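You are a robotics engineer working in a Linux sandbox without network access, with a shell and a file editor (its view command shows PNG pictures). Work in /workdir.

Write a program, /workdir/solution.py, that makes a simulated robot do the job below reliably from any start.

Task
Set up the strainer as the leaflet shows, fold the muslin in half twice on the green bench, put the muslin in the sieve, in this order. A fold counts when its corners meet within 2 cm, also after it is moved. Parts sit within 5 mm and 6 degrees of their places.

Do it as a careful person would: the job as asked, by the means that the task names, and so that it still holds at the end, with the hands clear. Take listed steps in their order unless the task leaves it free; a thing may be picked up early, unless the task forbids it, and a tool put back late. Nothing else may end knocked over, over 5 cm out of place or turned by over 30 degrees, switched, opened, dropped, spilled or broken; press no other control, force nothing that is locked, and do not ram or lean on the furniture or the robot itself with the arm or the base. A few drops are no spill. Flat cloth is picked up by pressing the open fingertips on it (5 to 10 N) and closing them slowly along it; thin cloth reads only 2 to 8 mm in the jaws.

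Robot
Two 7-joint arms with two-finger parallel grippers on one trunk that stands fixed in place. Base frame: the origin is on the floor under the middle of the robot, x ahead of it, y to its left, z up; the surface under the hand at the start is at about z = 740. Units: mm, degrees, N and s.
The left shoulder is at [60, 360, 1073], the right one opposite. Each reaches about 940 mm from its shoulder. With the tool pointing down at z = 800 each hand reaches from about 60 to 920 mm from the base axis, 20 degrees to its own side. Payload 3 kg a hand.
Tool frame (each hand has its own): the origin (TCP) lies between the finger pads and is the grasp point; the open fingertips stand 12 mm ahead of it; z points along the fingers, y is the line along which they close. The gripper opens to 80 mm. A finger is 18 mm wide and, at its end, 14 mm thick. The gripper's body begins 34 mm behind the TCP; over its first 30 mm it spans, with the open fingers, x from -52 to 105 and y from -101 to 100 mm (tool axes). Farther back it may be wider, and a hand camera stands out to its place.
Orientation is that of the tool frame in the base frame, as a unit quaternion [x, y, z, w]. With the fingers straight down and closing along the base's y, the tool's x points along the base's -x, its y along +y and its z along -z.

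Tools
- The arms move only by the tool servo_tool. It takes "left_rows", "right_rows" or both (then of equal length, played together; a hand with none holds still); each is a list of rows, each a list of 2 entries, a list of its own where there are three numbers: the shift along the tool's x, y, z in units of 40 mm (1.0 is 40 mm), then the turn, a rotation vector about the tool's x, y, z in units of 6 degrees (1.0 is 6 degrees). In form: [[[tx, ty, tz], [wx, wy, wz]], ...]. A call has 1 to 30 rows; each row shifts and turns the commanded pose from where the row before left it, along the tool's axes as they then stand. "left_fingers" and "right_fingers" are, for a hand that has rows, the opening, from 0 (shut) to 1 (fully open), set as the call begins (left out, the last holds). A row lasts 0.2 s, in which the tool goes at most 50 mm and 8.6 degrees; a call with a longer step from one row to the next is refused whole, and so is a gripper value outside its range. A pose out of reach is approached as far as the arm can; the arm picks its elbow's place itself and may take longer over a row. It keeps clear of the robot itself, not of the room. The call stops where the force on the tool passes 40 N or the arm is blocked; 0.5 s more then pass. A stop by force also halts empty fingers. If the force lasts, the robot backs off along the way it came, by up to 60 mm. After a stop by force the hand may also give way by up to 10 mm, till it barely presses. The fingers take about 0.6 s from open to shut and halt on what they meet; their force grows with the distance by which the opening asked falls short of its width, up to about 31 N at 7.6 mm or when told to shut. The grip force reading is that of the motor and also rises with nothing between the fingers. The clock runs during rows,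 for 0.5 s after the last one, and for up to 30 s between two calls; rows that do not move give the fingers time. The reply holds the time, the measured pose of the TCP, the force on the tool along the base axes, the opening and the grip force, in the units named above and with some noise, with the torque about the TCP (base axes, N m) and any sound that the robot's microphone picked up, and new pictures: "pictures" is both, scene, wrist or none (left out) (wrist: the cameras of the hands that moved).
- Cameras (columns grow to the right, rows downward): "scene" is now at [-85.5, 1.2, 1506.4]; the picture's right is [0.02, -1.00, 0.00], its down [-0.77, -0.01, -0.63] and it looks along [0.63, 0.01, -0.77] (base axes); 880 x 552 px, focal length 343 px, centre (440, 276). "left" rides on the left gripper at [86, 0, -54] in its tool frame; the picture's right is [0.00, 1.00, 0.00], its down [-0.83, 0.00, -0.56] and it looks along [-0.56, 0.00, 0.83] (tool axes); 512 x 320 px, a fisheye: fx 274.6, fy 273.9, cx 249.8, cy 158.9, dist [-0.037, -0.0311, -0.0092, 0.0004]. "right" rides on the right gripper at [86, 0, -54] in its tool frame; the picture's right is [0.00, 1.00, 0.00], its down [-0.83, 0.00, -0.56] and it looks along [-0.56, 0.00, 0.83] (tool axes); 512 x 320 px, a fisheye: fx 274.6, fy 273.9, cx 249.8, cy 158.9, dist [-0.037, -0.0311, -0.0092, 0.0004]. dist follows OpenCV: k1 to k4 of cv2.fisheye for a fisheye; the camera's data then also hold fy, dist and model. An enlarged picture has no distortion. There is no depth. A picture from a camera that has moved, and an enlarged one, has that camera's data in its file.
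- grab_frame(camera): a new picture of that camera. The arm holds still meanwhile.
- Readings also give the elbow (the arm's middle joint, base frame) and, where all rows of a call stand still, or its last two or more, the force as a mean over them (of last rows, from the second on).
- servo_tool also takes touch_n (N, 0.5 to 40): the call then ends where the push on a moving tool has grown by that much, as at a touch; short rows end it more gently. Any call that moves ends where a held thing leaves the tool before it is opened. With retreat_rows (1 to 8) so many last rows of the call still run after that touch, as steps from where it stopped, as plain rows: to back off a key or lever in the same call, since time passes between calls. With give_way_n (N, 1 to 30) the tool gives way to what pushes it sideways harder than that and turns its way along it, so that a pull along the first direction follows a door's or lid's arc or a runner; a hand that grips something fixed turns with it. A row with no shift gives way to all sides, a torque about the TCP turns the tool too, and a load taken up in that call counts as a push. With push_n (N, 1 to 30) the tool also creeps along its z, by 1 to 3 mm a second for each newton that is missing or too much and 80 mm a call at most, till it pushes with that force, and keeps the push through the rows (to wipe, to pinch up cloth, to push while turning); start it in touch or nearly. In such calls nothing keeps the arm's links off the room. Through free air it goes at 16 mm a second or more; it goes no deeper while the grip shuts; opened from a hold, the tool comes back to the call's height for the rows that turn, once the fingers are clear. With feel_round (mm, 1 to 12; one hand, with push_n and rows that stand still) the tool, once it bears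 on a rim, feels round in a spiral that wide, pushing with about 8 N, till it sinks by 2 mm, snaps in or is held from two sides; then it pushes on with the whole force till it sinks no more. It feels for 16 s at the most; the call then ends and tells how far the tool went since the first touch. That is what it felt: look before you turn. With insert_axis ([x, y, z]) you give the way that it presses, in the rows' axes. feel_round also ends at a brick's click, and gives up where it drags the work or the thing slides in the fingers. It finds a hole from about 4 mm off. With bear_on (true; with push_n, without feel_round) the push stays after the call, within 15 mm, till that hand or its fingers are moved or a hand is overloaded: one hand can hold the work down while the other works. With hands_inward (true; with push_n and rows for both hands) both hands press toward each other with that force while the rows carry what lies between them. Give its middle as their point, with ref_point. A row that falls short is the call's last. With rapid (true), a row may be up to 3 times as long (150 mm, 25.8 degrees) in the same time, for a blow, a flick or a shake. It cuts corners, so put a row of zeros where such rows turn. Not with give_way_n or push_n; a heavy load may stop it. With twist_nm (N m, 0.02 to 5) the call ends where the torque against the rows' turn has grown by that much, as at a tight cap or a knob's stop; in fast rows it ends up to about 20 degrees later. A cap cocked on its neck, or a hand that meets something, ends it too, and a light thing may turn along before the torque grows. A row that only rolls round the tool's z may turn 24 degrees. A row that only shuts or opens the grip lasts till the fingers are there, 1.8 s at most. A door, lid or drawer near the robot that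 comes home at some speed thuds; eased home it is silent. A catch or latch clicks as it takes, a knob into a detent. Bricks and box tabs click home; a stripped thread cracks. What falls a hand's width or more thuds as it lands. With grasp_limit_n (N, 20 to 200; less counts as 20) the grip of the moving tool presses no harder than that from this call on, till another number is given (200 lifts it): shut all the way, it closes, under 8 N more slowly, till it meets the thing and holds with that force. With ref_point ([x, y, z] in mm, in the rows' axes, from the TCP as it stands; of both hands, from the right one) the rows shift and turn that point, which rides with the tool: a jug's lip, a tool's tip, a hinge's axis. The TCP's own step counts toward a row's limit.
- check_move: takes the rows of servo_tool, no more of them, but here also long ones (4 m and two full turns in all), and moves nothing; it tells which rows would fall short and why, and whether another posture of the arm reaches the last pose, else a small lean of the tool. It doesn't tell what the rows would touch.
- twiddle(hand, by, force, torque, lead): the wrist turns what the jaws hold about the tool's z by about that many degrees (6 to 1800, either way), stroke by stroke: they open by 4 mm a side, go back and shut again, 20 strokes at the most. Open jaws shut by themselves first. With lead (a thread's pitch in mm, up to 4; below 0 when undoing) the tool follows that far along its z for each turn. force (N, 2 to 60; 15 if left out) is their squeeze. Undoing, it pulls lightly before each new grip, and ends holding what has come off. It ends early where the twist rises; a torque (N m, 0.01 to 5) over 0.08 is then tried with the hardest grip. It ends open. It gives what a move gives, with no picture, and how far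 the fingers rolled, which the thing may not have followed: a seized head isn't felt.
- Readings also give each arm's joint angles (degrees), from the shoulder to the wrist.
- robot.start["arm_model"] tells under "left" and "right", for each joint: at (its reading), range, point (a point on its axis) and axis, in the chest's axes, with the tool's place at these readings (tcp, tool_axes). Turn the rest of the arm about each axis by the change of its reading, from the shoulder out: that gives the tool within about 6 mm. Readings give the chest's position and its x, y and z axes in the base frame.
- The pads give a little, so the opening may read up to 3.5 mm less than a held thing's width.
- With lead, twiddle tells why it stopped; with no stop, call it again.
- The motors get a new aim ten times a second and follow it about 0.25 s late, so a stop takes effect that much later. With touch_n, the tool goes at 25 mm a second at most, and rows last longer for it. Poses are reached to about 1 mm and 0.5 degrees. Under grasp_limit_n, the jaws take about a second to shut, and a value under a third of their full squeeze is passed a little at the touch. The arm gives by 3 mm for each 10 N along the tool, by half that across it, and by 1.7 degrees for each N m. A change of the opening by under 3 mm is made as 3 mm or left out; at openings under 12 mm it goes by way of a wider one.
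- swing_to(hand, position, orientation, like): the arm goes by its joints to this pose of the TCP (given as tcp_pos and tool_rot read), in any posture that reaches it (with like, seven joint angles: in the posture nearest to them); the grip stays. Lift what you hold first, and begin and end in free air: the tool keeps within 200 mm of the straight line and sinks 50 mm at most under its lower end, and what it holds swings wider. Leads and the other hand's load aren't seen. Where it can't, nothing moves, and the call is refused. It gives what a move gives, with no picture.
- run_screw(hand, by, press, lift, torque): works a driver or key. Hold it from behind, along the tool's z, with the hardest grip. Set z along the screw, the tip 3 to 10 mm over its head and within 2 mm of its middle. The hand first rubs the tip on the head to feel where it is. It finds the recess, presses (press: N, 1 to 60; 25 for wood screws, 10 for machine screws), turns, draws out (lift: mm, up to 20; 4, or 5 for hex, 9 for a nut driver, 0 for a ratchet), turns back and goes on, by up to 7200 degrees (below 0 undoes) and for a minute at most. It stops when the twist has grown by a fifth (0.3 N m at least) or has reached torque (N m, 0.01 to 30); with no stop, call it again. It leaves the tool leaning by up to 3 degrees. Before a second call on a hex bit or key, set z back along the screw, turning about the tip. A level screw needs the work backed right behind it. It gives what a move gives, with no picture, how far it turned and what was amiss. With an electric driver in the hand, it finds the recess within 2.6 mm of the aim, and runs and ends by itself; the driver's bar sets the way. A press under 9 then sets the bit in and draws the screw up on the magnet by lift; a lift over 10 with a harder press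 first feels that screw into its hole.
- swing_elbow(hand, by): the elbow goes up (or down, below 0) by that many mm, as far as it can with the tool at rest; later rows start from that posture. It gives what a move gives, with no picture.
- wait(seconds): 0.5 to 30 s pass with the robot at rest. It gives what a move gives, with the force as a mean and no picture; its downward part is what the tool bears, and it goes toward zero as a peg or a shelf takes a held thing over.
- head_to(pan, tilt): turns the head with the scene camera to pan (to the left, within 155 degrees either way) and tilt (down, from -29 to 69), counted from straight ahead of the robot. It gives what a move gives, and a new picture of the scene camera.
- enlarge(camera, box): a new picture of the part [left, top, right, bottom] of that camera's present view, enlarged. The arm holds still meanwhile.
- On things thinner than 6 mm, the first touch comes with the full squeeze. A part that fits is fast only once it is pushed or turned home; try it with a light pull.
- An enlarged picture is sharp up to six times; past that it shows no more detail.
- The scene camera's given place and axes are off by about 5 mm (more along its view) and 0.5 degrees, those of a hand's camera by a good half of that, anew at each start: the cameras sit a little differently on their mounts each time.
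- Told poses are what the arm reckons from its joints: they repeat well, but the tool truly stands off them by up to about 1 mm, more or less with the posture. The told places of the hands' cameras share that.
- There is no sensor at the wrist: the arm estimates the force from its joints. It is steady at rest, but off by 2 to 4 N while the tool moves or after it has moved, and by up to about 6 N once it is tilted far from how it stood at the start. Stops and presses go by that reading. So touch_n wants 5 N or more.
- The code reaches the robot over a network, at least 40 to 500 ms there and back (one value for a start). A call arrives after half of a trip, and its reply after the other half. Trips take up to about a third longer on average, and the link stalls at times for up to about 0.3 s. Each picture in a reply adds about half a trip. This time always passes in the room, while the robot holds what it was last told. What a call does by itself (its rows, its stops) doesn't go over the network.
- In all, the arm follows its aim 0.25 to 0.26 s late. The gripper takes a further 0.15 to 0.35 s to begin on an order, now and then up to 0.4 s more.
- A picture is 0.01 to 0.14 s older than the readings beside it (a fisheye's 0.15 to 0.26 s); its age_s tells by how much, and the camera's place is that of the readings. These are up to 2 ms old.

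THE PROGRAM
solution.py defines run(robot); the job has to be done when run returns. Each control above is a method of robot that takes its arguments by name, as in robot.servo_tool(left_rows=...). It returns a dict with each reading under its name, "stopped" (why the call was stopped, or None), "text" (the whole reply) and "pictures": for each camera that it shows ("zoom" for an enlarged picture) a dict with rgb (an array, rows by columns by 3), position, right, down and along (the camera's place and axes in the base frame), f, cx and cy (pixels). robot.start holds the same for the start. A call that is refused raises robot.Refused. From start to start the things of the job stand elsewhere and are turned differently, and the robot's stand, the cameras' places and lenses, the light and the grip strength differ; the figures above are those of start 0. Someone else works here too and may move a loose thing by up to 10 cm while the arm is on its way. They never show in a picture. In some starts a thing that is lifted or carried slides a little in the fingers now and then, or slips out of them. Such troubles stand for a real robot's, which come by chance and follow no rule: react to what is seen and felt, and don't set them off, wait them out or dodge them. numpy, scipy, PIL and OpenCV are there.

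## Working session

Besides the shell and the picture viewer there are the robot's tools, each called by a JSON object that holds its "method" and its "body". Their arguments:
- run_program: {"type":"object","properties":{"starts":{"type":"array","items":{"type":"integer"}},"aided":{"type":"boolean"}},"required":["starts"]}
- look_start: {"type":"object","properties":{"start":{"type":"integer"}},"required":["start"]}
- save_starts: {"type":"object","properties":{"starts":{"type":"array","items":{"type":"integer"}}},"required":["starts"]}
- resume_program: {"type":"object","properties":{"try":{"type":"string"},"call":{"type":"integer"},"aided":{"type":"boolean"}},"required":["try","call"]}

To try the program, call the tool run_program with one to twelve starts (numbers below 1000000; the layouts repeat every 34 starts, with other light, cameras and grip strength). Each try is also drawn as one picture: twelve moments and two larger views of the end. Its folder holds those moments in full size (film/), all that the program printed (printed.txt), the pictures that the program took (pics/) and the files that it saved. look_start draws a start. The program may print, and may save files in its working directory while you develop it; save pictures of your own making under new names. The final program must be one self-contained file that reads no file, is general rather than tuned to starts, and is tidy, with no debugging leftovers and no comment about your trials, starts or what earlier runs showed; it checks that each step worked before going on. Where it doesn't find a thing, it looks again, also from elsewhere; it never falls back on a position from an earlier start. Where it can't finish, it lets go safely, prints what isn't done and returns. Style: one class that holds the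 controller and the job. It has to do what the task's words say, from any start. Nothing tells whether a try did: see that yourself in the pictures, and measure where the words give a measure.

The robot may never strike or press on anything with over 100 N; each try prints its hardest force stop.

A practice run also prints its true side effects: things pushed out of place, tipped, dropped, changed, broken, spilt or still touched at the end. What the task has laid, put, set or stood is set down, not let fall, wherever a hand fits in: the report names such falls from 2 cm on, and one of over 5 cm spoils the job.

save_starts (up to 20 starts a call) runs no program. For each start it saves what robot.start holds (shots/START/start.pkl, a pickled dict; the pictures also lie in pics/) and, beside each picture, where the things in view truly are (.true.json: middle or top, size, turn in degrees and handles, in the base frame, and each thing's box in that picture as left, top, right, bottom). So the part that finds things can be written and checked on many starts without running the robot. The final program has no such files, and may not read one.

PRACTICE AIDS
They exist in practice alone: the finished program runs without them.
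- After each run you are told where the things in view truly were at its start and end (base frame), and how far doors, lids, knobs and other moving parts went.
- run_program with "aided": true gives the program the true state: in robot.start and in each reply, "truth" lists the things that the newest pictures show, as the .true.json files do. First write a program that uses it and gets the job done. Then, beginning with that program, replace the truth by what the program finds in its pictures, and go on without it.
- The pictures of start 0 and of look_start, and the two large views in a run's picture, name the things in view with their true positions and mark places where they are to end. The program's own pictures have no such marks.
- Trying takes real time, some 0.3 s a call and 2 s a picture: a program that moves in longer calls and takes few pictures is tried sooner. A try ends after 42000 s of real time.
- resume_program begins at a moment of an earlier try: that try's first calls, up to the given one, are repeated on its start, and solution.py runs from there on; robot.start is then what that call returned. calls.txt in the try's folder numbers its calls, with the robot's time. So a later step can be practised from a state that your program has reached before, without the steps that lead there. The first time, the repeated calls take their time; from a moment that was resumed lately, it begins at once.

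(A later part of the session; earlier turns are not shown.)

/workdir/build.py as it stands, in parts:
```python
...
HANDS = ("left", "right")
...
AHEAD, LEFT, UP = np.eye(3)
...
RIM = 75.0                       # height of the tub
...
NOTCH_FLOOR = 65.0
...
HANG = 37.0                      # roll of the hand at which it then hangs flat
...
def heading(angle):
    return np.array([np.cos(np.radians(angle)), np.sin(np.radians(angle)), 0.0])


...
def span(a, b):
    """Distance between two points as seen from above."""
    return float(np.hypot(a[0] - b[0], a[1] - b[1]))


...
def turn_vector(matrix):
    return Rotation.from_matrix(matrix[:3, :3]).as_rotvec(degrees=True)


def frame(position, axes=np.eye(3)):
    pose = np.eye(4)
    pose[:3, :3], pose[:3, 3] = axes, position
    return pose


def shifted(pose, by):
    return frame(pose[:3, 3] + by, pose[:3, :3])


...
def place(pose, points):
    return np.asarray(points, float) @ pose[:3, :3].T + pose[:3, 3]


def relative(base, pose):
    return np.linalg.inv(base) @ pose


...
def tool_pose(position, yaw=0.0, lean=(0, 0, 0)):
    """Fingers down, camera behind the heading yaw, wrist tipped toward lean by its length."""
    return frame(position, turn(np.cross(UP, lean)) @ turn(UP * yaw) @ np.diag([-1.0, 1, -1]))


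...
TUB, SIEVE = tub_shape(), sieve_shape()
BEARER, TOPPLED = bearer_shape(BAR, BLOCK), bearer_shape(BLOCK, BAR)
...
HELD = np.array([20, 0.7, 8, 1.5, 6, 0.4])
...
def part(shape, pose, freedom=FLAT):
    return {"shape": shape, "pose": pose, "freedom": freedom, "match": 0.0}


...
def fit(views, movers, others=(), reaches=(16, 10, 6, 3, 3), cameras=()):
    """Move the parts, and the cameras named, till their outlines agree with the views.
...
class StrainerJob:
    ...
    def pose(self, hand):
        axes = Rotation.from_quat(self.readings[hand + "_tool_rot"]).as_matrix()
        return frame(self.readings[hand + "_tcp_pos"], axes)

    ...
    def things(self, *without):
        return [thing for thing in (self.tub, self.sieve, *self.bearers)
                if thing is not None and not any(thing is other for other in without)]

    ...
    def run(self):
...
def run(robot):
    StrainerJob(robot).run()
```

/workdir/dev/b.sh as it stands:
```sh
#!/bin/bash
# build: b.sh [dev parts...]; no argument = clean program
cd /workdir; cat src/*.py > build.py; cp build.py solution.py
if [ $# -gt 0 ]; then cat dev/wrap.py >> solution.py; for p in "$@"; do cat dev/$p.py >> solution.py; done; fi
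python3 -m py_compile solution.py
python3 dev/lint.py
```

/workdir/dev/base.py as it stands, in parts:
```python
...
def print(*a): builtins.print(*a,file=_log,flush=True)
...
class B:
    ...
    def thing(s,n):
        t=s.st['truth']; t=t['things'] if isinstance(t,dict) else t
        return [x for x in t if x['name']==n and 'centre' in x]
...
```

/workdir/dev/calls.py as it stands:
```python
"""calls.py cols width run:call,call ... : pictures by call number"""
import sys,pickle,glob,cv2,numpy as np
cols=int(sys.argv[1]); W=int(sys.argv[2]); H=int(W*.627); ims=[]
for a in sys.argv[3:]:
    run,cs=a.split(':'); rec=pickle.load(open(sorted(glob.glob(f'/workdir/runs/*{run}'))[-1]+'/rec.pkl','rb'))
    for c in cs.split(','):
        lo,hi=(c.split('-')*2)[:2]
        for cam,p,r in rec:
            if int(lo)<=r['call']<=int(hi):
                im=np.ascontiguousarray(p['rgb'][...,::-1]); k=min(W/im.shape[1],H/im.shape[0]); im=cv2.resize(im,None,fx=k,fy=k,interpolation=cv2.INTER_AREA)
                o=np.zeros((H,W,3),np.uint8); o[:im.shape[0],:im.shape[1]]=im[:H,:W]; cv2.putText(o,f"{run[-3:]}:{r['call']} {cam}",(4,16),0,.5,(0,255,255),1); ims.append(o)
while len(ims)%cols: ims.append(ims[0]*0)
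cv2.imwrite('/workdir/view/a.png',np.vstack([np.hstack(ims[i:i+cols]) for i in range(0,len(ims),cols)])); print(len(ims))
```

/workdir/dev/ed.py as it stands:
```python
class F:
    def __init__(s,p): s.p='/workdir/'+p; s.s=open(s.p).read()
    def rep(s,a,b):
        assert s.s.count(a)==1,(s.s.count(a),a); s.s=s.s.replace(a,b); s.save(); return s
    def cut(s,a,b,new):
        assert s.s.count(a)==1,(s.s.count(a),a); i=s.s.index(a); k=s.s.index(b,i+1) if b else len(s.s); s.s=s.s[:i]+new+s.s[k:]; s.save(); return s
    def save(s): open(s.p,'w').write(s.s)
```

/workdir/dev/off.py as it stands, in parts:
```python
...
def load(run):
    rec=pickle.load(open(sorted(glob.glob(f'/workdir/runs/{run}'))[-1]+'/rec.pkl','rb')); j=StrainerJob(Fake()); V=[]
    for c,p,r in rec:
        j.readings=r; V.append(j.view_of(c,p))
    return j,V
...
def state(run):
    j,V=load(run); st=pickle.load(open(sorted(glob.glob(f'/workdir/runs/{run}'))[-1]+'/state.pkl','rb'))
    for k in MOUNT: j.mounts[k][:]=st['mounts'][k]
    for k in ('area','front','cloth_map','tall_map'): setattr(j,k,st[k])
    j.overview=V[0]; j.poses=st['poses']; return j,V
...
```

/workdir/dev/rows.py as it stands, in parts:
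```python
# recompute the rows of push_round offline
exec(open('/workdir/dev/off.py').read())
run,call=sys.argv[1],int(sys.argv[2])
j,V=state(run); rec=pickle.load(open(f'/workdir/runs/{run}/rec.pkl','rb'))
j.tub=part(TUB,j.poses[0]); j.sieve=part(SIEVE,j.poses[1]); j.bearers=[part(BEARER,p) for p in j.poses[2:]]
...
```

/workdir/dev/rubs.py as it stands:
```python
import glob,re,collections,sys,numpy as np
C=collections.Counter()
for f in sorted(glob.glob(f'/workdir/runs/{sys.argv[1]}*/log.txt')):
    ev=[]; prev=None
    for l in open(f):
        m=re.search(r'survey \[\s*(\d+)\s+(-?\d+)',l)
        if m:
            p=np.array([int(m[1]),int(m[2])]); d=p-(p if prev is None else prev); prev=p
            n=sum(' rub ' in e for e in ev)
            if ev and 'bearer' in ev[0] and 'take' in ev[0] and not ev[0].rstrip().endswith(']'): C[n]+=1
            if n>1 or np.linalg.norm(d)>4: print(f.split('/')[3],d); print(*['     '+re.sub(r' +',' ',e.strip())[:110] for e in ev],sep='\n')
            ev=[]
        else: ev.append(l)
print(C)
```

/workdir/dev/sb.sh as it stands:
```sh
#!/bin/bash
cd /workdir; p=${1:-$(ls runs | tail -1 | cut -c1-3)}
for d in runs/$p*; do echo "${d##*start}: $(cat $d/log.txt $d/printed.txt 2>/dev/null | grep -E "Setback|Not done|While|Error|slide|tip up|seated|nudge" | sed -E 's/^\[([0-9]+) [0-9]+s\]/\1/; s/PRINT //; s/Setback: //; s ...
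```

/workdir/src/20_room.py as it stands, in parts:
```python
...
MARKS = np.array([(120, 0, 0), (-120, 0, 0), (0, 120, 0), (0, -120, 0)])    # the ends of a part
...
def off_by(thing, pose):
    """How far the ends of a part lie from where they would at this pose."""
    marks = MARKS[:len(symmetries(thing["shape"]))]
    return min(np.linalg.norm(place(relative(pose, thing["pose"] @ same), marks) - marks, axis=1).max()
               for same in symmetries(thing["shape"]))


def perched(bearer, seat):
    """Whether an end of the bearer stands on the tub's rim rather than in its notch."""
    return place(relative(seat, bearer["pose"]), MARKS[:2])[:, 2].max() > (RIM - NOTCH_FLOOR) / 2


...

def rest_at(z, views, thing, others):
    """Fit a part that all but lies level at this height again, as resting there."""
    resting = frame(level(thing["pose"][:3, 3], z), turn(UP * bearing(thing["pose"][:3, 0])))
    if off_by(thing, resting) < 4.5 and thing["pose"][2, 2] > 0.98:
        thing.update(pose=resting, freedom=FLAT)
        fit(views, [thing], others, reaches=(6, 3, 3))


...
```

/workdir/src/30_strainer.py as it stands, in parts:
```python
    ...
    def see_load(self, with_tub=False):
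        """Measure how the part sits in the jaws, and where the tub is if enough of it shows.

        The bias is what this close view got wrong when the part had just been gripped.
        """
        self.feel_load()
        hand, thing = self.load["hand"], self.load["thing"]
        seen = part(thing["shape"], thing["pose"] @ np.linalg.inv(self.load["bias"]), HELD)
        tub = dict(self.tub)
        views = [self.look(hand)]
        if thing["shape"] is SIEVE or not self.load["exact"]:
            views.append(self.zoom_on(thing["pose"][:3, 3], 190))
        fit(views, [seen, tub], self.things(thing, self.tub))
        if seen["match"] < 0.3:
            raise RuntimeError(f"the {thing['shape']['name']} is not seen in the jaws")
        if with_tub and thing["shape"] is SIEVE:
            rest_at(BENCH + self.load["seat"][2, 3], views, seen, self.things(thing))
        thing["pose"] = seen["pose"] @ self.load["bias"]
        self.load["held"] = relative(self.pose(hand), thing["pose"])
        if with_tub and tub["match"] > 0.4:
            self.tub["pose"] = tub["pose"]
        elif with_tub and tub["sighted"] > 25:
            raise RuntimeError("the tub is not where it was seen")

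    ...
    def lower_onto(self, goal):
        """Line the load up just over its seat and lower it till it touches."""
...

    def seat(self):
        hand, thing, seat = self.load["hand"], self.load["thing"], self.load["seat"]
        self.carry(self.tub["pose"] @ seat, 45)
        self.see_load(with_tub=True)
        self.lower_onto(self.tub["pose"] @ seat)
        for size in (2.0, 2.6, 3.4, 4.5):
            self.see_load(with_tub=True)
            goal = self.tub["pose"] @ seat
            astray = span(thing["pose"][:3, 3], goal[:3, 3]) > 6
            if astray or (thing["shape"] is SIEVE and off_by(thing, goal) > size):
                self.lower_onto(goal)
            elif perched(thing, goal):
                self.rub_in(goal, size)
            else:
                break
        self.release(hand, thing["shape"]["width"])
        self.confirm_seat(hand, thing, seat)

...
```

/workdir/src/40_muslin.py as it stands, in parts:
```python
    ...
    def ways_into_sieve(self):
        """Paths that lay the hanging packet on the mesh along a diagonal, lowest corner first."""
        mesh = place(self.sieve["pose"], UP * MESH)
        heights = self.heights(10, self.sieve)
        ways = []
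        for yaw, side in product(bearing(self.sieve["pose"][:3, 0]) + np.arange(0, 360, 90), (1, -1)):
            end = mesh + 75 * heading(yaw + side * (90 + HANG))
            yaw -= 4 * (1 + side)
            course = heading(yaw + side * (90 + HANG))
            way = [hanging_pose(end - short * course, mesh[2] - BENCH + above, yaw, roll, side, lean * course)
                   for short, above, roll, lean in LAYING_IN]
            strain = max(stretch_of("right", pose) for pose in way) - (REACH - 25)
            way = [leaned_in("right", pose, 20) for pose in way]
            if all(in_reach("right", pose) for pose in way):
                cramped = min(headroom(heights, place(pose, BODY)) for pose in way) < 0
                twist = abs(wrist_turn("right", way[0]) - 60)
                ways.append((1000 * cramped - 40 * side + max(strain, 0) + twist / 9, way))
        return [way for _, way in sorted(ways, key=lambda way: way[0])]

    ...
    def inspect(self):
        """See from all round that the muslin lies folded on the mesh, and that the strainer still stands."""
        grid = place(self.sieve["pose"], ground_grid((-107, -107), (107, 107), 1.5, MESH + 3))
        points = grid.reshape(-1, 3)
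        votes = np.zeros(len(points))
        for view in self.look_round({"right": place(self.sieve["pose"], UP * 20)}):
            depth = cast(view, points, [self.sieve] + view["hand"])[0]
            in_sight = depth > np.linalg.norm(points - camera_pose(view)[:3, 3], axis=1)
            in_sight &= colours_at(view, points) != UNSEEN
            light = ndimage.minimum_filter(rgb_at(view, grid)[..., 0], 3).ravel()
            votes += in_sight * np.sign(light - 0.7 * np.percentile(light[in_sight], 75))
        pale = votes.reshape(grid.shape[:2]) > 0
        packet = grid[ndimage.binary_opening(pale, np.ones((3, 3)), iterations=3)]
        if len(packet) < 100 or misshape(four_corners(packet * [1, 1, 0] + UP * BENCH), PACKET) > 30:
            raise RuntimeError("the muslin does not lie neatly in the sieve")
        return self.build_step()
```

{"method": "run_program", "body": {"starts": [5112,5113,5114,5115,5116,5117,5118,5119,5120,5121,5122]}}

```text
start 5112: the program ran to its end; ended at 509 s after 276 calls; force stops 0; side effects: none; picture: runs/129_start5112/film.png
truly, at the start (base frame, mm): straining tub middle [716.0, -397.0, 777.0], turned 105.0 degrees; wooden bearer middle [519.0, 478.0, 759.0], turned 86.0 degrees; wooden bearer middle [440.0, 102.0, 759.0], turned -93.0 degrees; wooden bearer middle [458.0, -279.0, 759.0], turned -89.0 degrees; sieve middle [716.0, 393.0, 758.0], turned -89.0 degrees; muslin middle [617.0, 53.0, 750.0], its own corners [[467.0, 148.0, 741.0], [524.0, -86.0, 741.0], [734.0, -43.0, 741.0], [709.0, 202.0, 741.0]], 57% lying open; green bench top [720.0, 50.0, 740.0], turned -90.0 degrees; sieve top [716.0, 393.0, 744.0], turned -89.0 degrees
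truly, at the end (base frame, mm): straining tub middle [715.0, -398.0, 777.0], turned 105.0 degrees; wooden bearer middle [642.0, -417.0, 814.0], turned 105.0 degrees; wooden bearer middle [715.0, -398.0, 814.0], turned -75.0 degrees; wooden bearer middle [787.0, -379.0, 814.0], turned -75.0 degrees; sieve middle [716.0, -397.0, 841.0], turned -75.0 degrees; muslin middle [735.0, -390.0, 831.0], its own corners [[798.0, -307.0, 830.0], [794.0, -304.0, 830.0], [794.0, -300.0, 829.0], [795.0, -307.0, 828.0]], 27% lying open; green bench top [720.0, 50.0, 740.0], turned -90.0 degrees; sieve top [716.0, -397.0, 827.0], turned 105.0 degrees

start 5113: the program ran to its end; ended at 459 s after 255 calls; force stops 0; side effects: none; picture: runs/129_start5113/film.png
truly, at the start (base frame, mm): straining tub middle [679.0, -366.0, 777.0], turned -99.0 degrees; wooden bearer middle [538.0, 134.0, 759.0], turned 180.0 degrees; wooden bearer middle [407.0, -35.0, 759.0], turned -86.0 degrees; wooden bearer middle [478.0, -306.0, 759.0], turned 80.0 degrees; sieve middle [671.0, 310.0, 758.0], turned -18.0 degrees; muslin middle [617.0, -47.0, 750.0], its own corners [[467.0, 48.0, 741.0], [524.0, -186.0, 741.0], [734.0, -143.0, 741.0], [709.0, 102.0, 741.0]], 57% lying open; green bench top [720.0, -50.0, 740.0], turned -90.0 degrees; sieve top [671.0, 310.0, 744.0], turned -18.0 degrees
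truly, at the end (base frame, mm): straining tub middle [680.0, -367.0, 777.0], turned -99.0 degrees; wooden bearer middle [679.0, -368.0, 814.0], turned -99.0 degrees; wooden bearer middle [754.0, -380.0, 814.0], turned -99.0 degrees; wooden bearer middle [606.0, -355.0, 814.0], turned 81.0 degrees; sieve middle [680.0, -367.0, 841.0], turned -9.0 degrees; muslin middle [693.0, -386.0, 831.0], its own corners [[744.0, -480.0, 831.0], [743.0, -477.0, 829.0], [736.0, -476.0, 828.0], [733.0, -476.0, 828.0]], 27% lying open; green bench top [720.0, -50.0, 740.0], turned -90.0 degrees; sieve top [680.0, -367.0, 827.0], turned -99.0 degrees

start 5114: the program ran to its end; ended at 498 s after 277 calls; force stops 0; side effects: none; picture: runs/129_start5114/film.png
truly, at the start (base frame, mm): straining tub middle [700.0, -488.0, 777.0], turned 85.0 degrees; wooden bearer middle [461.0, 245.0, 759.0], turned -90.0 degrees; wooden bearer middle [452.0, -111.0, 759.0], turned -97.0 degrees; wooden bearer middle [495.0, -473.0, 759.0], turned -88.0 degrees; sieve middle [663.0, 217.0, 758.0], turned -3.0 degrees; muslin middle [667.0, -97.0, 750.0], its own corners [[517.0, -2.0, 741.0], [574.0, -236.0, 741.0], [784.0, -193.0, 741.0], [759.0, 52.0, 741.0]], 57% lying open; green bench top [770.0, -100.0, 740.0], turned -90.0 degrees; sieve top [663.0, 217.0, 744.0], turned -3.0 degrees
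truly, at the end (base frame, mm): straining tub middle [700.0, -488.0, 777.0], turned 86.0 degrees; wooden bearer middle [700.0, -489.0, 814.0], turned -94.0 degrees; wooden bearer middle [774.0, -495.0, 814.0], turned -94.0 degrees; wooden bearer middle [626.0, -483.0, 814.0], turned -94.0 degrees; sieve middle [701.0, -488.0, 841.0], turned -4.0 degrees; muslin middle [720.0, -480.0, 831.0], its own corners [[806.0, -422.0, 831.0], [809.0, -422.0, 830.0], [806.0, -430.0, 829.0], [807.0, -431.0, 828.0]], 27% lying open; green bench top [770.0, -100.0, 740.0], turned -90.0 degrees; sieve top [701.0, -488.0, 827.0], turned 86.0 degrees

start 5115: the program ran to its end; ended at 477 s after 279 calls; force stops 0; side effects: none; picture: runs/129_start5115/film.png
truly, at the start (base frame, mm): straining tub middle [671.0, -527.0, 777.0], turned -173.0 degrees; wooden bearer middle [359.0, 232.0, 759.0], turned 73.0 degrees; wooden bearer middle [317.0, -89.0, 759.0], turned -85.0 degrees; wooden bearer middle [412.0, -539.0, 759.0], turned 56.0 degrees; sieve middle [624.0, 290.0, 758.0], turned -140.0 degrees; muslin middle [517.0, -147.0, 750.0], its own corners [[367.0, -52.0, 741.0], [424.0, -287.0, 741.0], [634.0, -243.0, 741.0], [609.0, 2.0, 741.0]], 57% lying open; green bench top [620.0, -150.0, 740.0], turned -90.0 degrees; sieve top [624.0, 290.0, 744.0], turned -140.0 degrees
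truly, at the end (base frame, mm): straining tub middle [671.0, -526.0, 777.0], turned -173.0 degrees; wooden bearer middle [662.0, -452.0, 814.0], turned 7.0 degrees; wooden bearer middle [678.0, -601.0, 814.0], turned -173.0 degrees; wooden bearer middle [670.0, -527.0, 814.0], turned 7.0 degrees; sieve middle [672.0, -529.0, 841.0], turned 97.0 degrees; muslin middle [652.0, -538.0, 830.0], its own corners [[576.0, -609.0, 830.0], [579.0, -614.0, 829.0], [578.0, -608.0, 828.0], [579.0, -611.0, 828.0]], 27% lying open; green bench top [620.0, -150.0, 740.0], turned -90.0 degrees; sieve top [672.0, -529.0, 827.0], turned -173.0 degrees

start 5116: the program ran to its end; ended at 659 s after 302 calls; force stops 0; side effects: none; picture: runs/129_start5116/film.png
truly, at the start (base frame, mm): straining tub middle [567.0, -339.0, 777.0], turned -53.0 degrees; wooden bearer middle [409.0, 399.0, 759.0], turned 109.0 degrees; wooden bearer middle [365.0, 7.0, 759.0], turned -98.0 degrees; wooden bearer middle [351.0, -391.0, 759.0], turned -91.0 degrees; sieve middle [674.0, 382.0, 758.0], turned -118.0 degrees; muslin middle [567.0, 3.0, 750.0], its own corners [[417.0, 98.0, 741.0], [474.0, -137.0, 741.0], [684.0, -93.0, 741.0], [659.0, 152.0, 741.0]], 57% lying open; green bench top [670.0, 0.0, 740.0], turned -90.0 degrees; sieve top [674.0, 382.0, 744.0], turned -118.0 degrees
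truly, at the end (base frame, mm): straining tub middle [569.0, -339.0, 777.0], turned -52.0 degrees; wooden bearer middle [509.0, -386.0, 814.0], turned 129.0 degrees; wooden bearer middle [569.0, -339.0, 814.0], turned 128.0 degrees; wooden bearer middle [628.0, -293.0, 814.0], turned 128.0 degrees; sieve middle [569.0, -338.0, 841.0], turned -52.0 degrees; muslin middle [564.0, -361.0, 831.0], its own corners [[536.0, -462.0, 830.0], [540.0, -464.0, 830.0], [540.0, -464.0, 829.0], [539.0, -463.0, 828.0]], 27% lying open; green bench top [670.0, 0.0, 740.0], turned -90.0 degrees; sieve top [569.0, -338.0, 827.0], turned -52.0 degrees

start 5117: the program ran to its end; ended at 712 s after 416 calls; force stops 0; side effects: none; picture: runs/129_start5117/film.png
truly, at the start (base frame, mm): straining tub middle [713.0, -379.0, 777.0], turned 173.0 degrees; wooden bearer middle [467.0, 350.0, 759.0], turned -104.0 degrees; wooden bearer middle [484.0, 15.0, 759.0], turned 92.0 degrees; wooden bearer middle [538.0, -359.0, 759.0], turned -83.0 degrees; sieve middle [693.0, 363.0, 758.0], turned 57.0 degrees; muslin middle [667.0, -47.0, 750.0], its own corners [[517.0, 48.0, 741.0], [574.0, -187.0, 741.0], [784.0, -144.0, 741.0], [759.0, 102.0, 741.0]], 57% lying open; green bench top [770.0, -50.0, 740.0], turned -90.0 degrees; sieve top [693.0, 363.0, 744.0], turned 57.0 degrees
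truly, at the end (base frame, mm): straining tub middle [717.0, -379.0, 777.0], turned 174.0 degrees; wooden bearer middle [718.0, -379.0, 814.0], turned 174.0 degrees; wooden bearer middle [710.0, -454.0, 814.0], turned -6.0 degrees; wooden bearer middle [726.0, -304.0, 814.0], turned -6.0 degrees; sieve middle [718.0, -380.0, 841.0], turned -96.0 degrees; muslin middle [730.0, -400.0, 831.0], its own corners [[779.0, -492.0, 831.0], [782.0, -488.0, 830.0], [785.0, -489.0, 829.0], [786.0, -489.0, 828.0]], 27% lying open; green bench top [770.0, -50.0, 740.0], turned -90.0 degrees; sieve top [718.0, -380.0, 827.0], turned 174.0 degrees

start 5118: the program ran to its end; ended at 582 s after 253 calls; force stops 0; side effects: none; picture: runs/129_start5118/film.png
truly, at the start (base frame, mm): straining tub middle [586.0, -374.0, 777.0], turned 108.0 degrees; wooden bearer middle [333.0, -21.0, 759.0], turned -90.0 degrees; wooden bearer middle [391.0, -56.0, 759.0], turned -89.0 degrees; wooden bearer middle [363.0, -387.0, 759.0], turned -83.0 degrees; sieve middle [597.0, 409.0, 758.0], turned -31.0 degrees; muslin middle [567.0, -47.0, 750.0], its own corners [[417.0, 48.0, 741.0], [474.0, -187.0, 741.0], [684.0, -144.0, 741.0], [659.0, 102.0, 741.0]], 57% lying open; green bench top [670.0, -50.0, 740.0], turned -90.0 degrees; sieve top [597.0, 409.0, 744.0], turned -31.0 degrees; leaflet middle [876.0, -17.0, 873.0], turned -92.0 degrees
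truly, at the end (base frame, mm): straining tub middle [585.0, -375.0, 777.0], turned 107.0 degrees; wooden bearer middle [657.0, -353.0, 814.0], turned -73.0 degrees; wooden bearer middle [585.0, -375.0, 814.0], turned -73.0 degrees; wooden bearer middle [514.0, -397.0, 814.0], turned 107.0 degrees; sieve middle [586.0, -375.0, 841.0], turned -72.0 degrees; muslin middle [569.0, -393.0, 831.0], its own corners [[510.0, -476.0, 830.0], [514.0, -481.0, 830.0], [509.0, -480.0, 829.0], [509.0, -481.0, 828.0]], 28% lying open; green bench top [670.0, -50.0, 740.0], turned -90.0 degrees; sieve top [586.0, -375.0, 827.0], turned 108.0 degrees

start 5119: the program ran to its end; ended at 471 s after 233 calls; force stops 0; side effects: none; picture: runs/129_start5119/film.png
truly, at the start (base frame, mm): straining tub middle [581.0, -318.0, 777.0], turned 30.0 degrees; wooden bearer middle [409.0, 352.0, 759.0], turned -81.0 degrees; wooden bearer middle [377.0, 52.0, 759.0], turned -87.0 degrees; wooden bearer middle [348.0, -301.0, 759.0], turned -88.0 degrees; sieve middle [628.0, 408.0, 758.0], turned 91.0 degrees; muslin middle [567.0, 53.0, 750.0], its own corners [[417.0, 148.0, 741.0], [474.0, -87.0, 741.0], [684.0, -43.0, 741.0], [659.0, 202.0, 741.0]], 57% lying open; green bench top [670.0, 50.0, 740.0], turned -90.0 degrees; sieve top [628.0, 408.0, 744.0], turned 91.0 degrees
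truly, at the end (base frame, mm): straining tub middle [581.0, -319.0, 777.0], turned 30.0 degrees; wooden bearer middle [581.0, -318.0, 814.0], turned -150.0 degrees; wooden bearer middle [619.0, -384.0, 814.0], turned -150.0 degrees; wooden bearer middle [543.0, -254.0, 814.0], turned -150.0 degrees; sieve middle [581.0, -320.0, 841.0], turned 30.0 degrees; muslin middle [568.0, -333.0, 831.0], its own corners [[534.0, -435.0, 830.0], [535.0, -436.0, 829.0], [531.0, -429.0, 828.0], [529.0, -427.0, 828.0]], 28% lying open; green bench top [670.0, 50.0, 740.0], turned -90.0 degrees; sieve top [581.0, -320.0, 827.0], turned 30.0 degrees

start 5120: the program ran to its end; ended at 576 s after 270 calls; force stops 0; side effects: none; picture: runs/129_start5120/film.png
truly, at the start (base frame, mm): straining tub middle [716.0, -581.0, 777.0], turned 74.0 degrees; wooden bearer middle [539.0, 191.0, 759.0], turned 107.0 degrees; wooden bearer middle [543.0, -153.0, 759.0], turned 90.0 degrees; wooden bearer middle [518.0, -460.0, 759.0], turned -93.0 degrees; sieve middle [778.0, 217.0, 758.0], turned -154.0 degrees; muslin middle [717.0, -147.0, 750.0], its own corners [[567.0, -52.0, 741.0], [624.0, -286.0, 741.0], [834.0, -243.0, 741.0], [809.0, 2.0, 741.0]], 57% lying open; green bench top [820.0, -150.0, 740.0], turned -90.0 degrees; sieve top [778.0, 217.0, 744.0], turned -154.0 degrees
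truly, at the end (base frame, mm): straining tub middle [716.0, -581.0, 777.0], turned 74.0 degrees; wooden bearer middle [643.0, -560.0, 814.0], turned 74.0 degrees; wooden bearer middle [787.0, -603.0, 814.0], turned 74.0 degrees; wooden bearer middle [715.0, -582.0, 814.0], turned 74.0 degrees; sieve middle [715.0, -581.0, 841.0], turned 163.0 degrees; muslin middle [741.0, -575.0, 832.0], its own corners [[833.0, -540.0, 834.0], [836.0, -538.0, 834.0], [841.0, -538.0, 834.0], [840.0, -543.0, 830.0]], 28% lying open; green bench top [820.0, -150.0, 740.0], turned -90.0 degrees; sieve top [715.0, -581.0, 827.0], turned 73.0 degrees

start 5121: the program ran to its end; ended at 523 s after 254 calls; force stops 0; side effects: none; picture: runs/129_start5121/film.png
truly, at the start (base frame, mm): straining tub middle [790.0, -482.0, 777.0], turned -91.0 degrees; wooden bearer middle [487.0, 302.0, 759.0], turned 90.0 degrees; wooden bearer middle [514.0, -133.0, 759.0], turned 105.0 degrees; wooden bearer middle [558.0, -467.0, 759.0], turned 102.0 degrees; sieve middle [679.0, 256.0, 758.0], turned 58.0 degrees; muslin middle [717.0, -97.0, 750.0], its own corners [[567.0, -2.0, 741.0], [624.0, -237.0, 741.0], [834.0, -194.0, 741.0], [809.0, 52.0, 741.0]], 57% lying open; green bench top [820.0, -100.0, 740.0], turned -90.0 degrees; sieve top [679.0, 256.0, 744.0], turned 58.0 degrees
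truly, at the end (base frame, mm): straining tub middle [790.0, -481.0, 777.0], turned -91.0 degrees; wooden bearer middle [715.0, -479.0, 814.0], turned 89.0 degrees; wooden bearer middle [866.0, -482.0, 814.0], turned -91.0 degrees; wooden bearer middle [790.0, -481.0, 814.0], turned -91.0 degrees; sieve middle [791.0, -481.0, 841.0], turned -1.0 degrees; muslin middle [820.0, -486.0, 832.0], its own corners [[886.0, -414.0, 834.0], [896.0, -419.0, 839.0], [898.0, -412.0, 841.0], [900.0, -424.0, 839.0]], 26% lying open; green bench top [820.0, -100.0, 740.0], turned -90.0 degrees; sieve top [791.0, -481.0, 827.0], turned -91.0 degrees

start 5122: the program ran to its end; ended at 476 s after 256 calls; force stops 0; side effects: none; picture: runs/129_start5122/film.png
truly, at the start (base frame, mm): straining tub middle [737.0, -374.0, 777.0], turned 97.0 degrees; wooden bearer middle [375.0, 400.0, 759.0], turned 87.0 degrees; wooden bearer middle [389.0, 16.0, 759.0], turned -89.0 degrees; wooden bearer middle [397.0, -392.0, 759.0], turned -105.0 degrees; sieve middle [567.0, 302.0, 758.0], turned 12.0 degrees; muslin middle [585.0, -29.0, 741.0], its own corners [[398.0, 86.0, 770.0], [467.0, -223.0, 741.0], [780.0, -142.0, 741.0], [692.0, 169.0, 741.0]], 100% lying open; green bench top [670.0, 0.0, 740.0], turned -90.0 degrees; sieve top [567.0, 302.0, 744.0], turned 12.0 degrees; leaflet middle [858.0, 16.0, 873.0], turned -82.0 degrees
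truly, at the end (base frame, mm): straining tub middle [738.0, -375.0, 777.0], turned 98.0 degrees; wooden bearer middle [737.0, -377.0, 814.0], turned 98.0 degrees; wooden bearer middle [663.0, -387.0, 814.0], turned -82.0 degrees; wooden bearer middle [811.0, -366.0, 814.0], turned -82.0 degrees; sieve middle [738.0, -376.0, 841.0], turned 8.0 degrees; muslin middle [720.0, -390.0, 831.0], its own corners [[645.0, -462.0, 830.0], [649.0, -460.0, 829.0], [648.0, -469.0, 828.0], [647.0, -465.0, 828.0]], 27% lying open; green bench top [670.0, 0.0, 740.0], turned -90.0 degrees; sieve top [738.0, -376.0, 827.0], turned 98.0 degrees
```

```bash
cd /workdir && dev/sb.sh | sed -E 's/ +seated [^;]*;/ ok;/g'; python3 dev/rubs.py 129
```

```text
5112: 159 ok;
5113: 139 ok;
5114: 122 ok;163 pinch;
5115: 130 ok;
5116: 25 DROP;44 DROP;187 ok;
5117: 161   NOT ok;213   NOT ok;258   NOT ok;260 nudge right [-2.4  0.6  0. ];274 ok;315 pinch;
5118: 137 ok;
5119: 118 ok;
5120: 129 ok;
5121: 53 DROP;138 ok;
5122: 125 ok;
Counter({1: 19, 0: 17})
```

```bash
cd /workdir && grep -n "^HANG\|^CORNER_GRIP" src/*.py; sed -n '/take . sieve/,/front/p' runs/129_start5117/log.txt | cut -c1-100; grep -h "overhang\|inspect" runs/129_start512[01]/log.txt runs/121_start410[01]/log.txt; python3 dev/calls.py 3 430 129_start5121:254 129_start5120:270 121_start4101:297 129_start5122:256 129_start5117:416 129_start5112:276
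```

```text
src/10_head.py:38:CORNER_GRIP = 30.0               # from the folded muslin's corners to where it is carried
src/10_head.py:39:HANG = 37.0                      # roll of the hand at which it then hangs flat
[96 158s] take l sieve 693 364 740 g 0 0 [611. 271.]
[114 189s] survey [ 714 -380  740]0.97 [611 271 740]0.99 [ 705 -455  814]0.95 [ 714 -380  814]0.97 [
[115 189s] take r sieve 611 271 740 g 0 0 
[127 210s]   held [ 5.4  0.9 -3.2] [-0.3  0.4  0.1]
[134 218s]   held [ 6.4  1.3 -4.1] [-0.1 -1.2  0.1]
[139 224s]   held [ 6.5  1.4 -4.5] [-0.4 -2.5  0.1]
[145 229s]   held [ 6.5  1.3 -4.5] [-0.2 -4.3  0. ]
[151 235s]   held [ 6.9  1.5 -4.1] [-0.2 -6.2  0.2]
[161 251s]   NOT seated [ 6.  -2.   6.1] [ 0.3 -2.6  0. ] m0.99
[162 251s] survey [ 714 -380  740]0.97 [ 720 -383  829]0.82 [ 705 -455  814]0.95 [ 714 -380  814]0.9
[163 251s] take r sieve 720 -383 829 g 0 0 
[182 274s]   held [ 4.4  0.3 -3.4] [ 0.4 -1.6  0.2]
[189 281s]   held [ 3.4  0.4 -2.6] [ 0.2 -3.4  0.4]
[196 288s]   held [ 2.7  0.2 -2.2] [ 0.1 -4.9  0.2]
[201 294s]   held [ 2.9  0.4 -2.3] [ 0.2 -6.6  0.3]
[213 311s]   NOT seated [ 3.6 -1.1  5.8] [ 0.1 -2.5 -0.1] m0.82
[214 311s] survey [ 715 -380  740]0.97 [ 719 -382  829]0.84 [ 707 -455  814]0.95 [ 715 -380  814]0.9
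[215 311s] take r sieve 719 -382 829 g 0 0 
[227 330s]   held [ 4.6  0.4 -2.3] [-0.  -0.   0.2]
[232 335s]   held [ 4.6  0.4 -2.1] [ 0.3 -1.8  0.4]
[239 342s]   held [ 4.1  0.2 -1.2] [ 0.  -4.   0.2]
[245 349s]   held [ 4.   0.4 -1.6] [-0.  -5.7  0.3]
[251 356s]   held [-0.3 -0.2  1.6] [ 0.6 -5.7  0.5]
[258 367s]   NOT seated [ 3.3 -0.4 -0. ] [ 0.4 -0.   0. ] m0.84
[259 367s] survey [ 715 -380  740]0.97 [ 719 -381  823]0.79 [ 708 -455  814]0.95 [ 715 -380  814]0.9
[260 367s] nudge right [-2.4  0.6  0. ]
[274 392s]   seated [-0.2  0.  -0. ] [-179.9   -0.     0. ] m0.79
[275 392s] survey [ 716 -380  740]0.97 [ 716 -380  823]0.79 [ 708 -455  814]0.95 [ 716 -380  814]0.9
[279 404s] front 409.7 396.0
[241 503s]   overhang 30
[267 570s] inspect 24
[225 456s]   overhang 28
[251 517s] inspect 13
[357 781s]   overhang 31
[383 850s] inspect 15
[268 500s]   overhang 34
[294 558s] inspect 12
6
```

View /workdir/view/a.png

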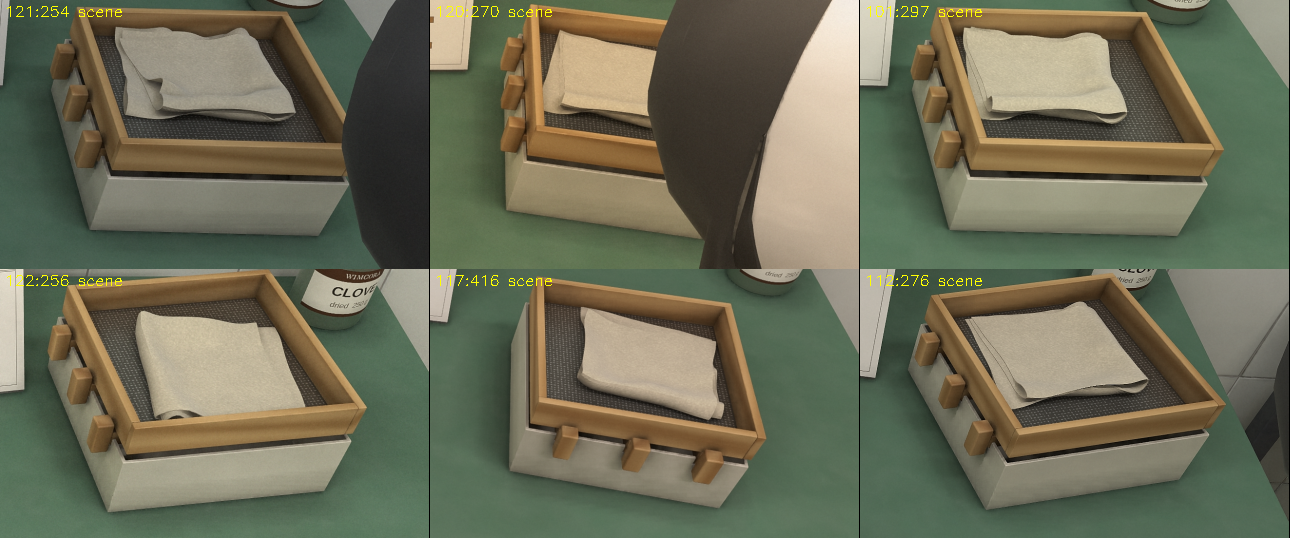

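```bash
cd /workdir && python3 - <<'E'
exec(open('/workdir/dev/ed.py').read())
F('src/40_muslin.py').rep('end = mesh + 75 * heading(yaw + side * (90 + HANG))','end = mesh + 67 * heading(yaw + side * 135)')
E
cat > dev/hs.py <<'E'
exec(open('/workdir/dev/off.py').read())
from multiprocessing import Pool
def one(run):
    j,V=state(run); rec=pickle.load(open(f'/workdir/runs/{run}/rec.pkl','rb')); out=[]
    j.tub=part(TUB,j.poses[0]); j.bearers=[part(BEARER,p) for p in j.poses[2:]]
    for i,(c,p,r) in enumerate(rec[:-1]):
        if c in HANDS and 7.5<r[c+'_opening']<10.5 and rec[i+1][0]=='scene' and len(out)<2:
            j.readings=r; T=j.pose(c)
            opts=[part(SIEVE,T@np.linalg.inv(tool_pose((0,s*113.5,21))),HELD) for s in (1,-1)]
            noms=[o['pose'] for o in opts]
            for o in opts: fit(V[i:i+2],[o,dict(j.tub)],j.bearers)
            k=int(opts[1]['match']>opts[0]['match']); N=noms[k]
            D=lambda o:(lambda d:[d[0,3],d[2,3],turn_vector(d)[1]])(np.linalg.inv(T)@o['pose']@np.linalg.inv(N)@T)
            b=part(SIEVE,opts[k]['pose'],np.array([.01,.7,8,.01,.01,.4])); fit(V[i:i+1],[b],j.things(),reaches=(3,3,3))
            if T[2,3]<765: z0=D(b)[1]-(T[2,3]-761); continue
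            if span(N[:3,3],j.tub['pose'][:3,3])>50: continue
            z=D(b)[1]-z0
            d=part(SIEVE,shifted(N,-UP*z),np.array([20,.7,.01,1.5,6,.4])); fit(V[i:i+2],[d,dict(j.tub)],j.bearers)
            out.append(' '.join('%4.1f'%x for x in D(opts[k]))+' /'+' '.join('%4.1f'%x for x in D(d))+' z%.0f'%T[2,3])
    return run[-4:]+' '+' | '.join(out)
runs=[p.split('/')[-1] for p in sorted(glob.glob('/workdir/runs/12[79]_*')+glob.glob('/workdir/runs/121_*4088')+glob.glob('/workdir/runs/122_*410[59]'))]
with Pool(4) as P: print(*P.map(one,runs),sep='\n')
E
OMP_NUM_THREADS=1 python3 dev/hs.py
```

```text
4088  4.8 -1.7  0.2 / 6.0 -3.1  0.3 z889 |  6.2 -3.0  0.3 / 4.5 -1.3  0.3 z854
4105 -3.8 -0.3 -0.2 /-3.5  0.2 -0.2 z892 | -3.5 -0.6 -1.6 /-3.4 -0.4 -1.6 z845
4109  4.3 -1.6 -0.9 / 4.3  0.1 -0.0 z892 |  4.6  0.3 -0.0 / 4.0  1.4  0.2 z846
5100  2.9 -1.0  0.2 / 2.5  0.6  0.5 z891 |  3.3 -1.6  0.2 / 3.1 -0.1  0.7 z844
5101  2.6 -0.5  0.8 / 2.6  0.7  0.3 z888 |  2.5  1.9  0.3 / 1.9  0.4  0.4 z845
5102 -2.3 -1.3  0.7 /-1.0  0.4  0.5 z890 |  0.9  1.8  2.7 /-0.3  0.8  2.7 z850
5103  3.8 -1.3  1.3 / 4.0  2.3  4.6 z887 |  0.1 -2.3 -0.6 /-0.5 -0.3  1.1 z849
5104 -0.4 -3.4  2.2 /-0.3 -2.2  1.2 z888 | -1.6 -2.1  5.3 /-1.3 -0.4  4.3 z843
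5105  1.3 -0.0 -0.1 / 1.3 -0.0 -0.1 z893 |  1.3  0.0  0.1 / 1.5 -1.7  1.0 z844
5106  1.3  0.4  0.1 / 1.2  0.2  0.1 z886 |  1.1  0.7 -0.0 / 1.2 -0.4  0.4 z844
5107  0.2  0.6  0.4 /-0.1 -1.3  1.2 z888 | -0.2  0.0  0.2 /-1.5 -2.4  0.3 z844
5108  4.2 -3.3  0.3 /-0.0  1.0  0.1 z890 |  5.1 -4.3 -0.9 / 3.8 -2.9 -1.0 z850
5109  1.0 -0.3  0.7 / 1.0  0.5  0.4 z890 |  1.1  1.2  0.1 / 0.6 -0.2  0.4 z845
5110  2.3  1.0  1.1 / 2.7  2.6  0.5 z889 |  1.8  2.7  0.2 / 1.5  0.4  0.9 z846
5111  2.6  0.5  0.1 / 2.8  0.2  0.2 z888 |  2.9  0.7 -0.1 / 3.4 -0.2 -0.4 z844
5112  3.5 -0.8  0.7 / 3.7  1.1 -0.1 z886 |  3.8  0.9  0.3 / 3.7  0.6  0.3 z844
5113  1.3 -0.4  0.2 / 1.3 -0.1  0.1 z888 |  1.2  0.2  0.1 / 1.2  0.5 -0.0 z844
5114  2.3 -0.1 -0.0 / 2.1 -0.4  0.0 z889 |  2.4  0.2  0.1 / 2.2 -1.0  0.3 z844
5115  1.8 -1.4  0.1 / 1.3  0.3  0.7 z890 |  1.8 -1.5  0.1 / 1.4  0.2  0.7 z844
5116 -0.5  1.6  0.5 /-0.7 -0.0  1.2 z888 | -0.2  2.3  0.3 /-1.7 -0.6  0.3 z845
5117  5.1 -2.9  0.4 / 1.8  0.4  0.5 z890 |  5.9 -3.6 -1.2 / 4.5 -2.1 -1.2 z849
5118 -1.4  0.0 -0.5 /-1.4  0.4 -0.7 z888 | -1.3  0.6 -0.6 /-1.8 -1.1 -0.5 z844
5119 -0.5  0.6 -0.3 /-1.3 -2.4  0.0 z890 | -0.7  1.4 -0.3 /-1.9 -2.8  0.0 z845
5120  1.6  0.2  0.2 / 1.6  0.1  0.3 z888 |  1.9  0.2  0.3 / 1.9 -0.8  0.7 z844
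5121  2.4  1.2  0.1 / 2.1  0.8  0.1 z890 |  2.7  1.6  0.2 / 2.5  0.3  0.6 z845
5122  1.7 -0.1  0.1 / 1.1 -0.9  0.1 z888 |  2.0  0.2  0.2 / 1.8 -1.4  0.8 z844
```

```bash
cd /workdir && python3 - <<'E'
exec(open('/workdir/dev/ed.py').read())
F('src/30_strainer.py').rep('''    def seat(self):
''','''    def seat(self):
        """Fit the load on the tub. A sieve that lands on a row of end blocks shows by its slope which one."""
''').rep('''        for size in (2.0, 2.6, 3.4, 4.5):
''','''        downhill = 0.0
        for size in (2.0, 2.6, 3.4, 4.5):
''').rep('''            if astray or (thing["shape"] is SIEVE and off_by(thing, goal) > size):
''','''            if thing["shape"] is SIEVE and perched(thing, goal):
                downhill += np.clip(200 * goal[:3, 0] @ thing["pose"][:3, 2], -4, 4)
                self.lower_onto(goal @ frame(downhill * AHEAD))
            elif astray or (thing["shape"] is SIEVE and off_by(thing, goal) > size):
''').rep('''views, seen, self.things(thing))
        thing["pose"] = seen["pose"] @''','''views, seen, self.things(thing), within=6.5)
        thing["pose"] = seen["pose"] @''')
F('src/20_room.py').rep('def rest_at(z, views, thing, others):','def rest_at(z, views, thing, others, within=4.5):').rep('resting) < 4.5 and','resting) < within and').rep('''def perched(bearer, seat):
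    """Whether an end of the bearer stands on the tub's rim rather than in its notch."""
    return place(relative(seat, bearer["pose"]), MARKS[:2])[:, 2].max() > (RIM - NOTCH_FLOOR) / 2''','''def perched(thing, seat):
    """Whether an end of a part is held up: that of a bearer by the tub's rim, the sieve's by end blocks."""
    return place(relative(seat, thing["pose"]), MARKS[:2])[:, 2].max() > 5''')
E
dev/b.sh full
```

```text
(no output)
```

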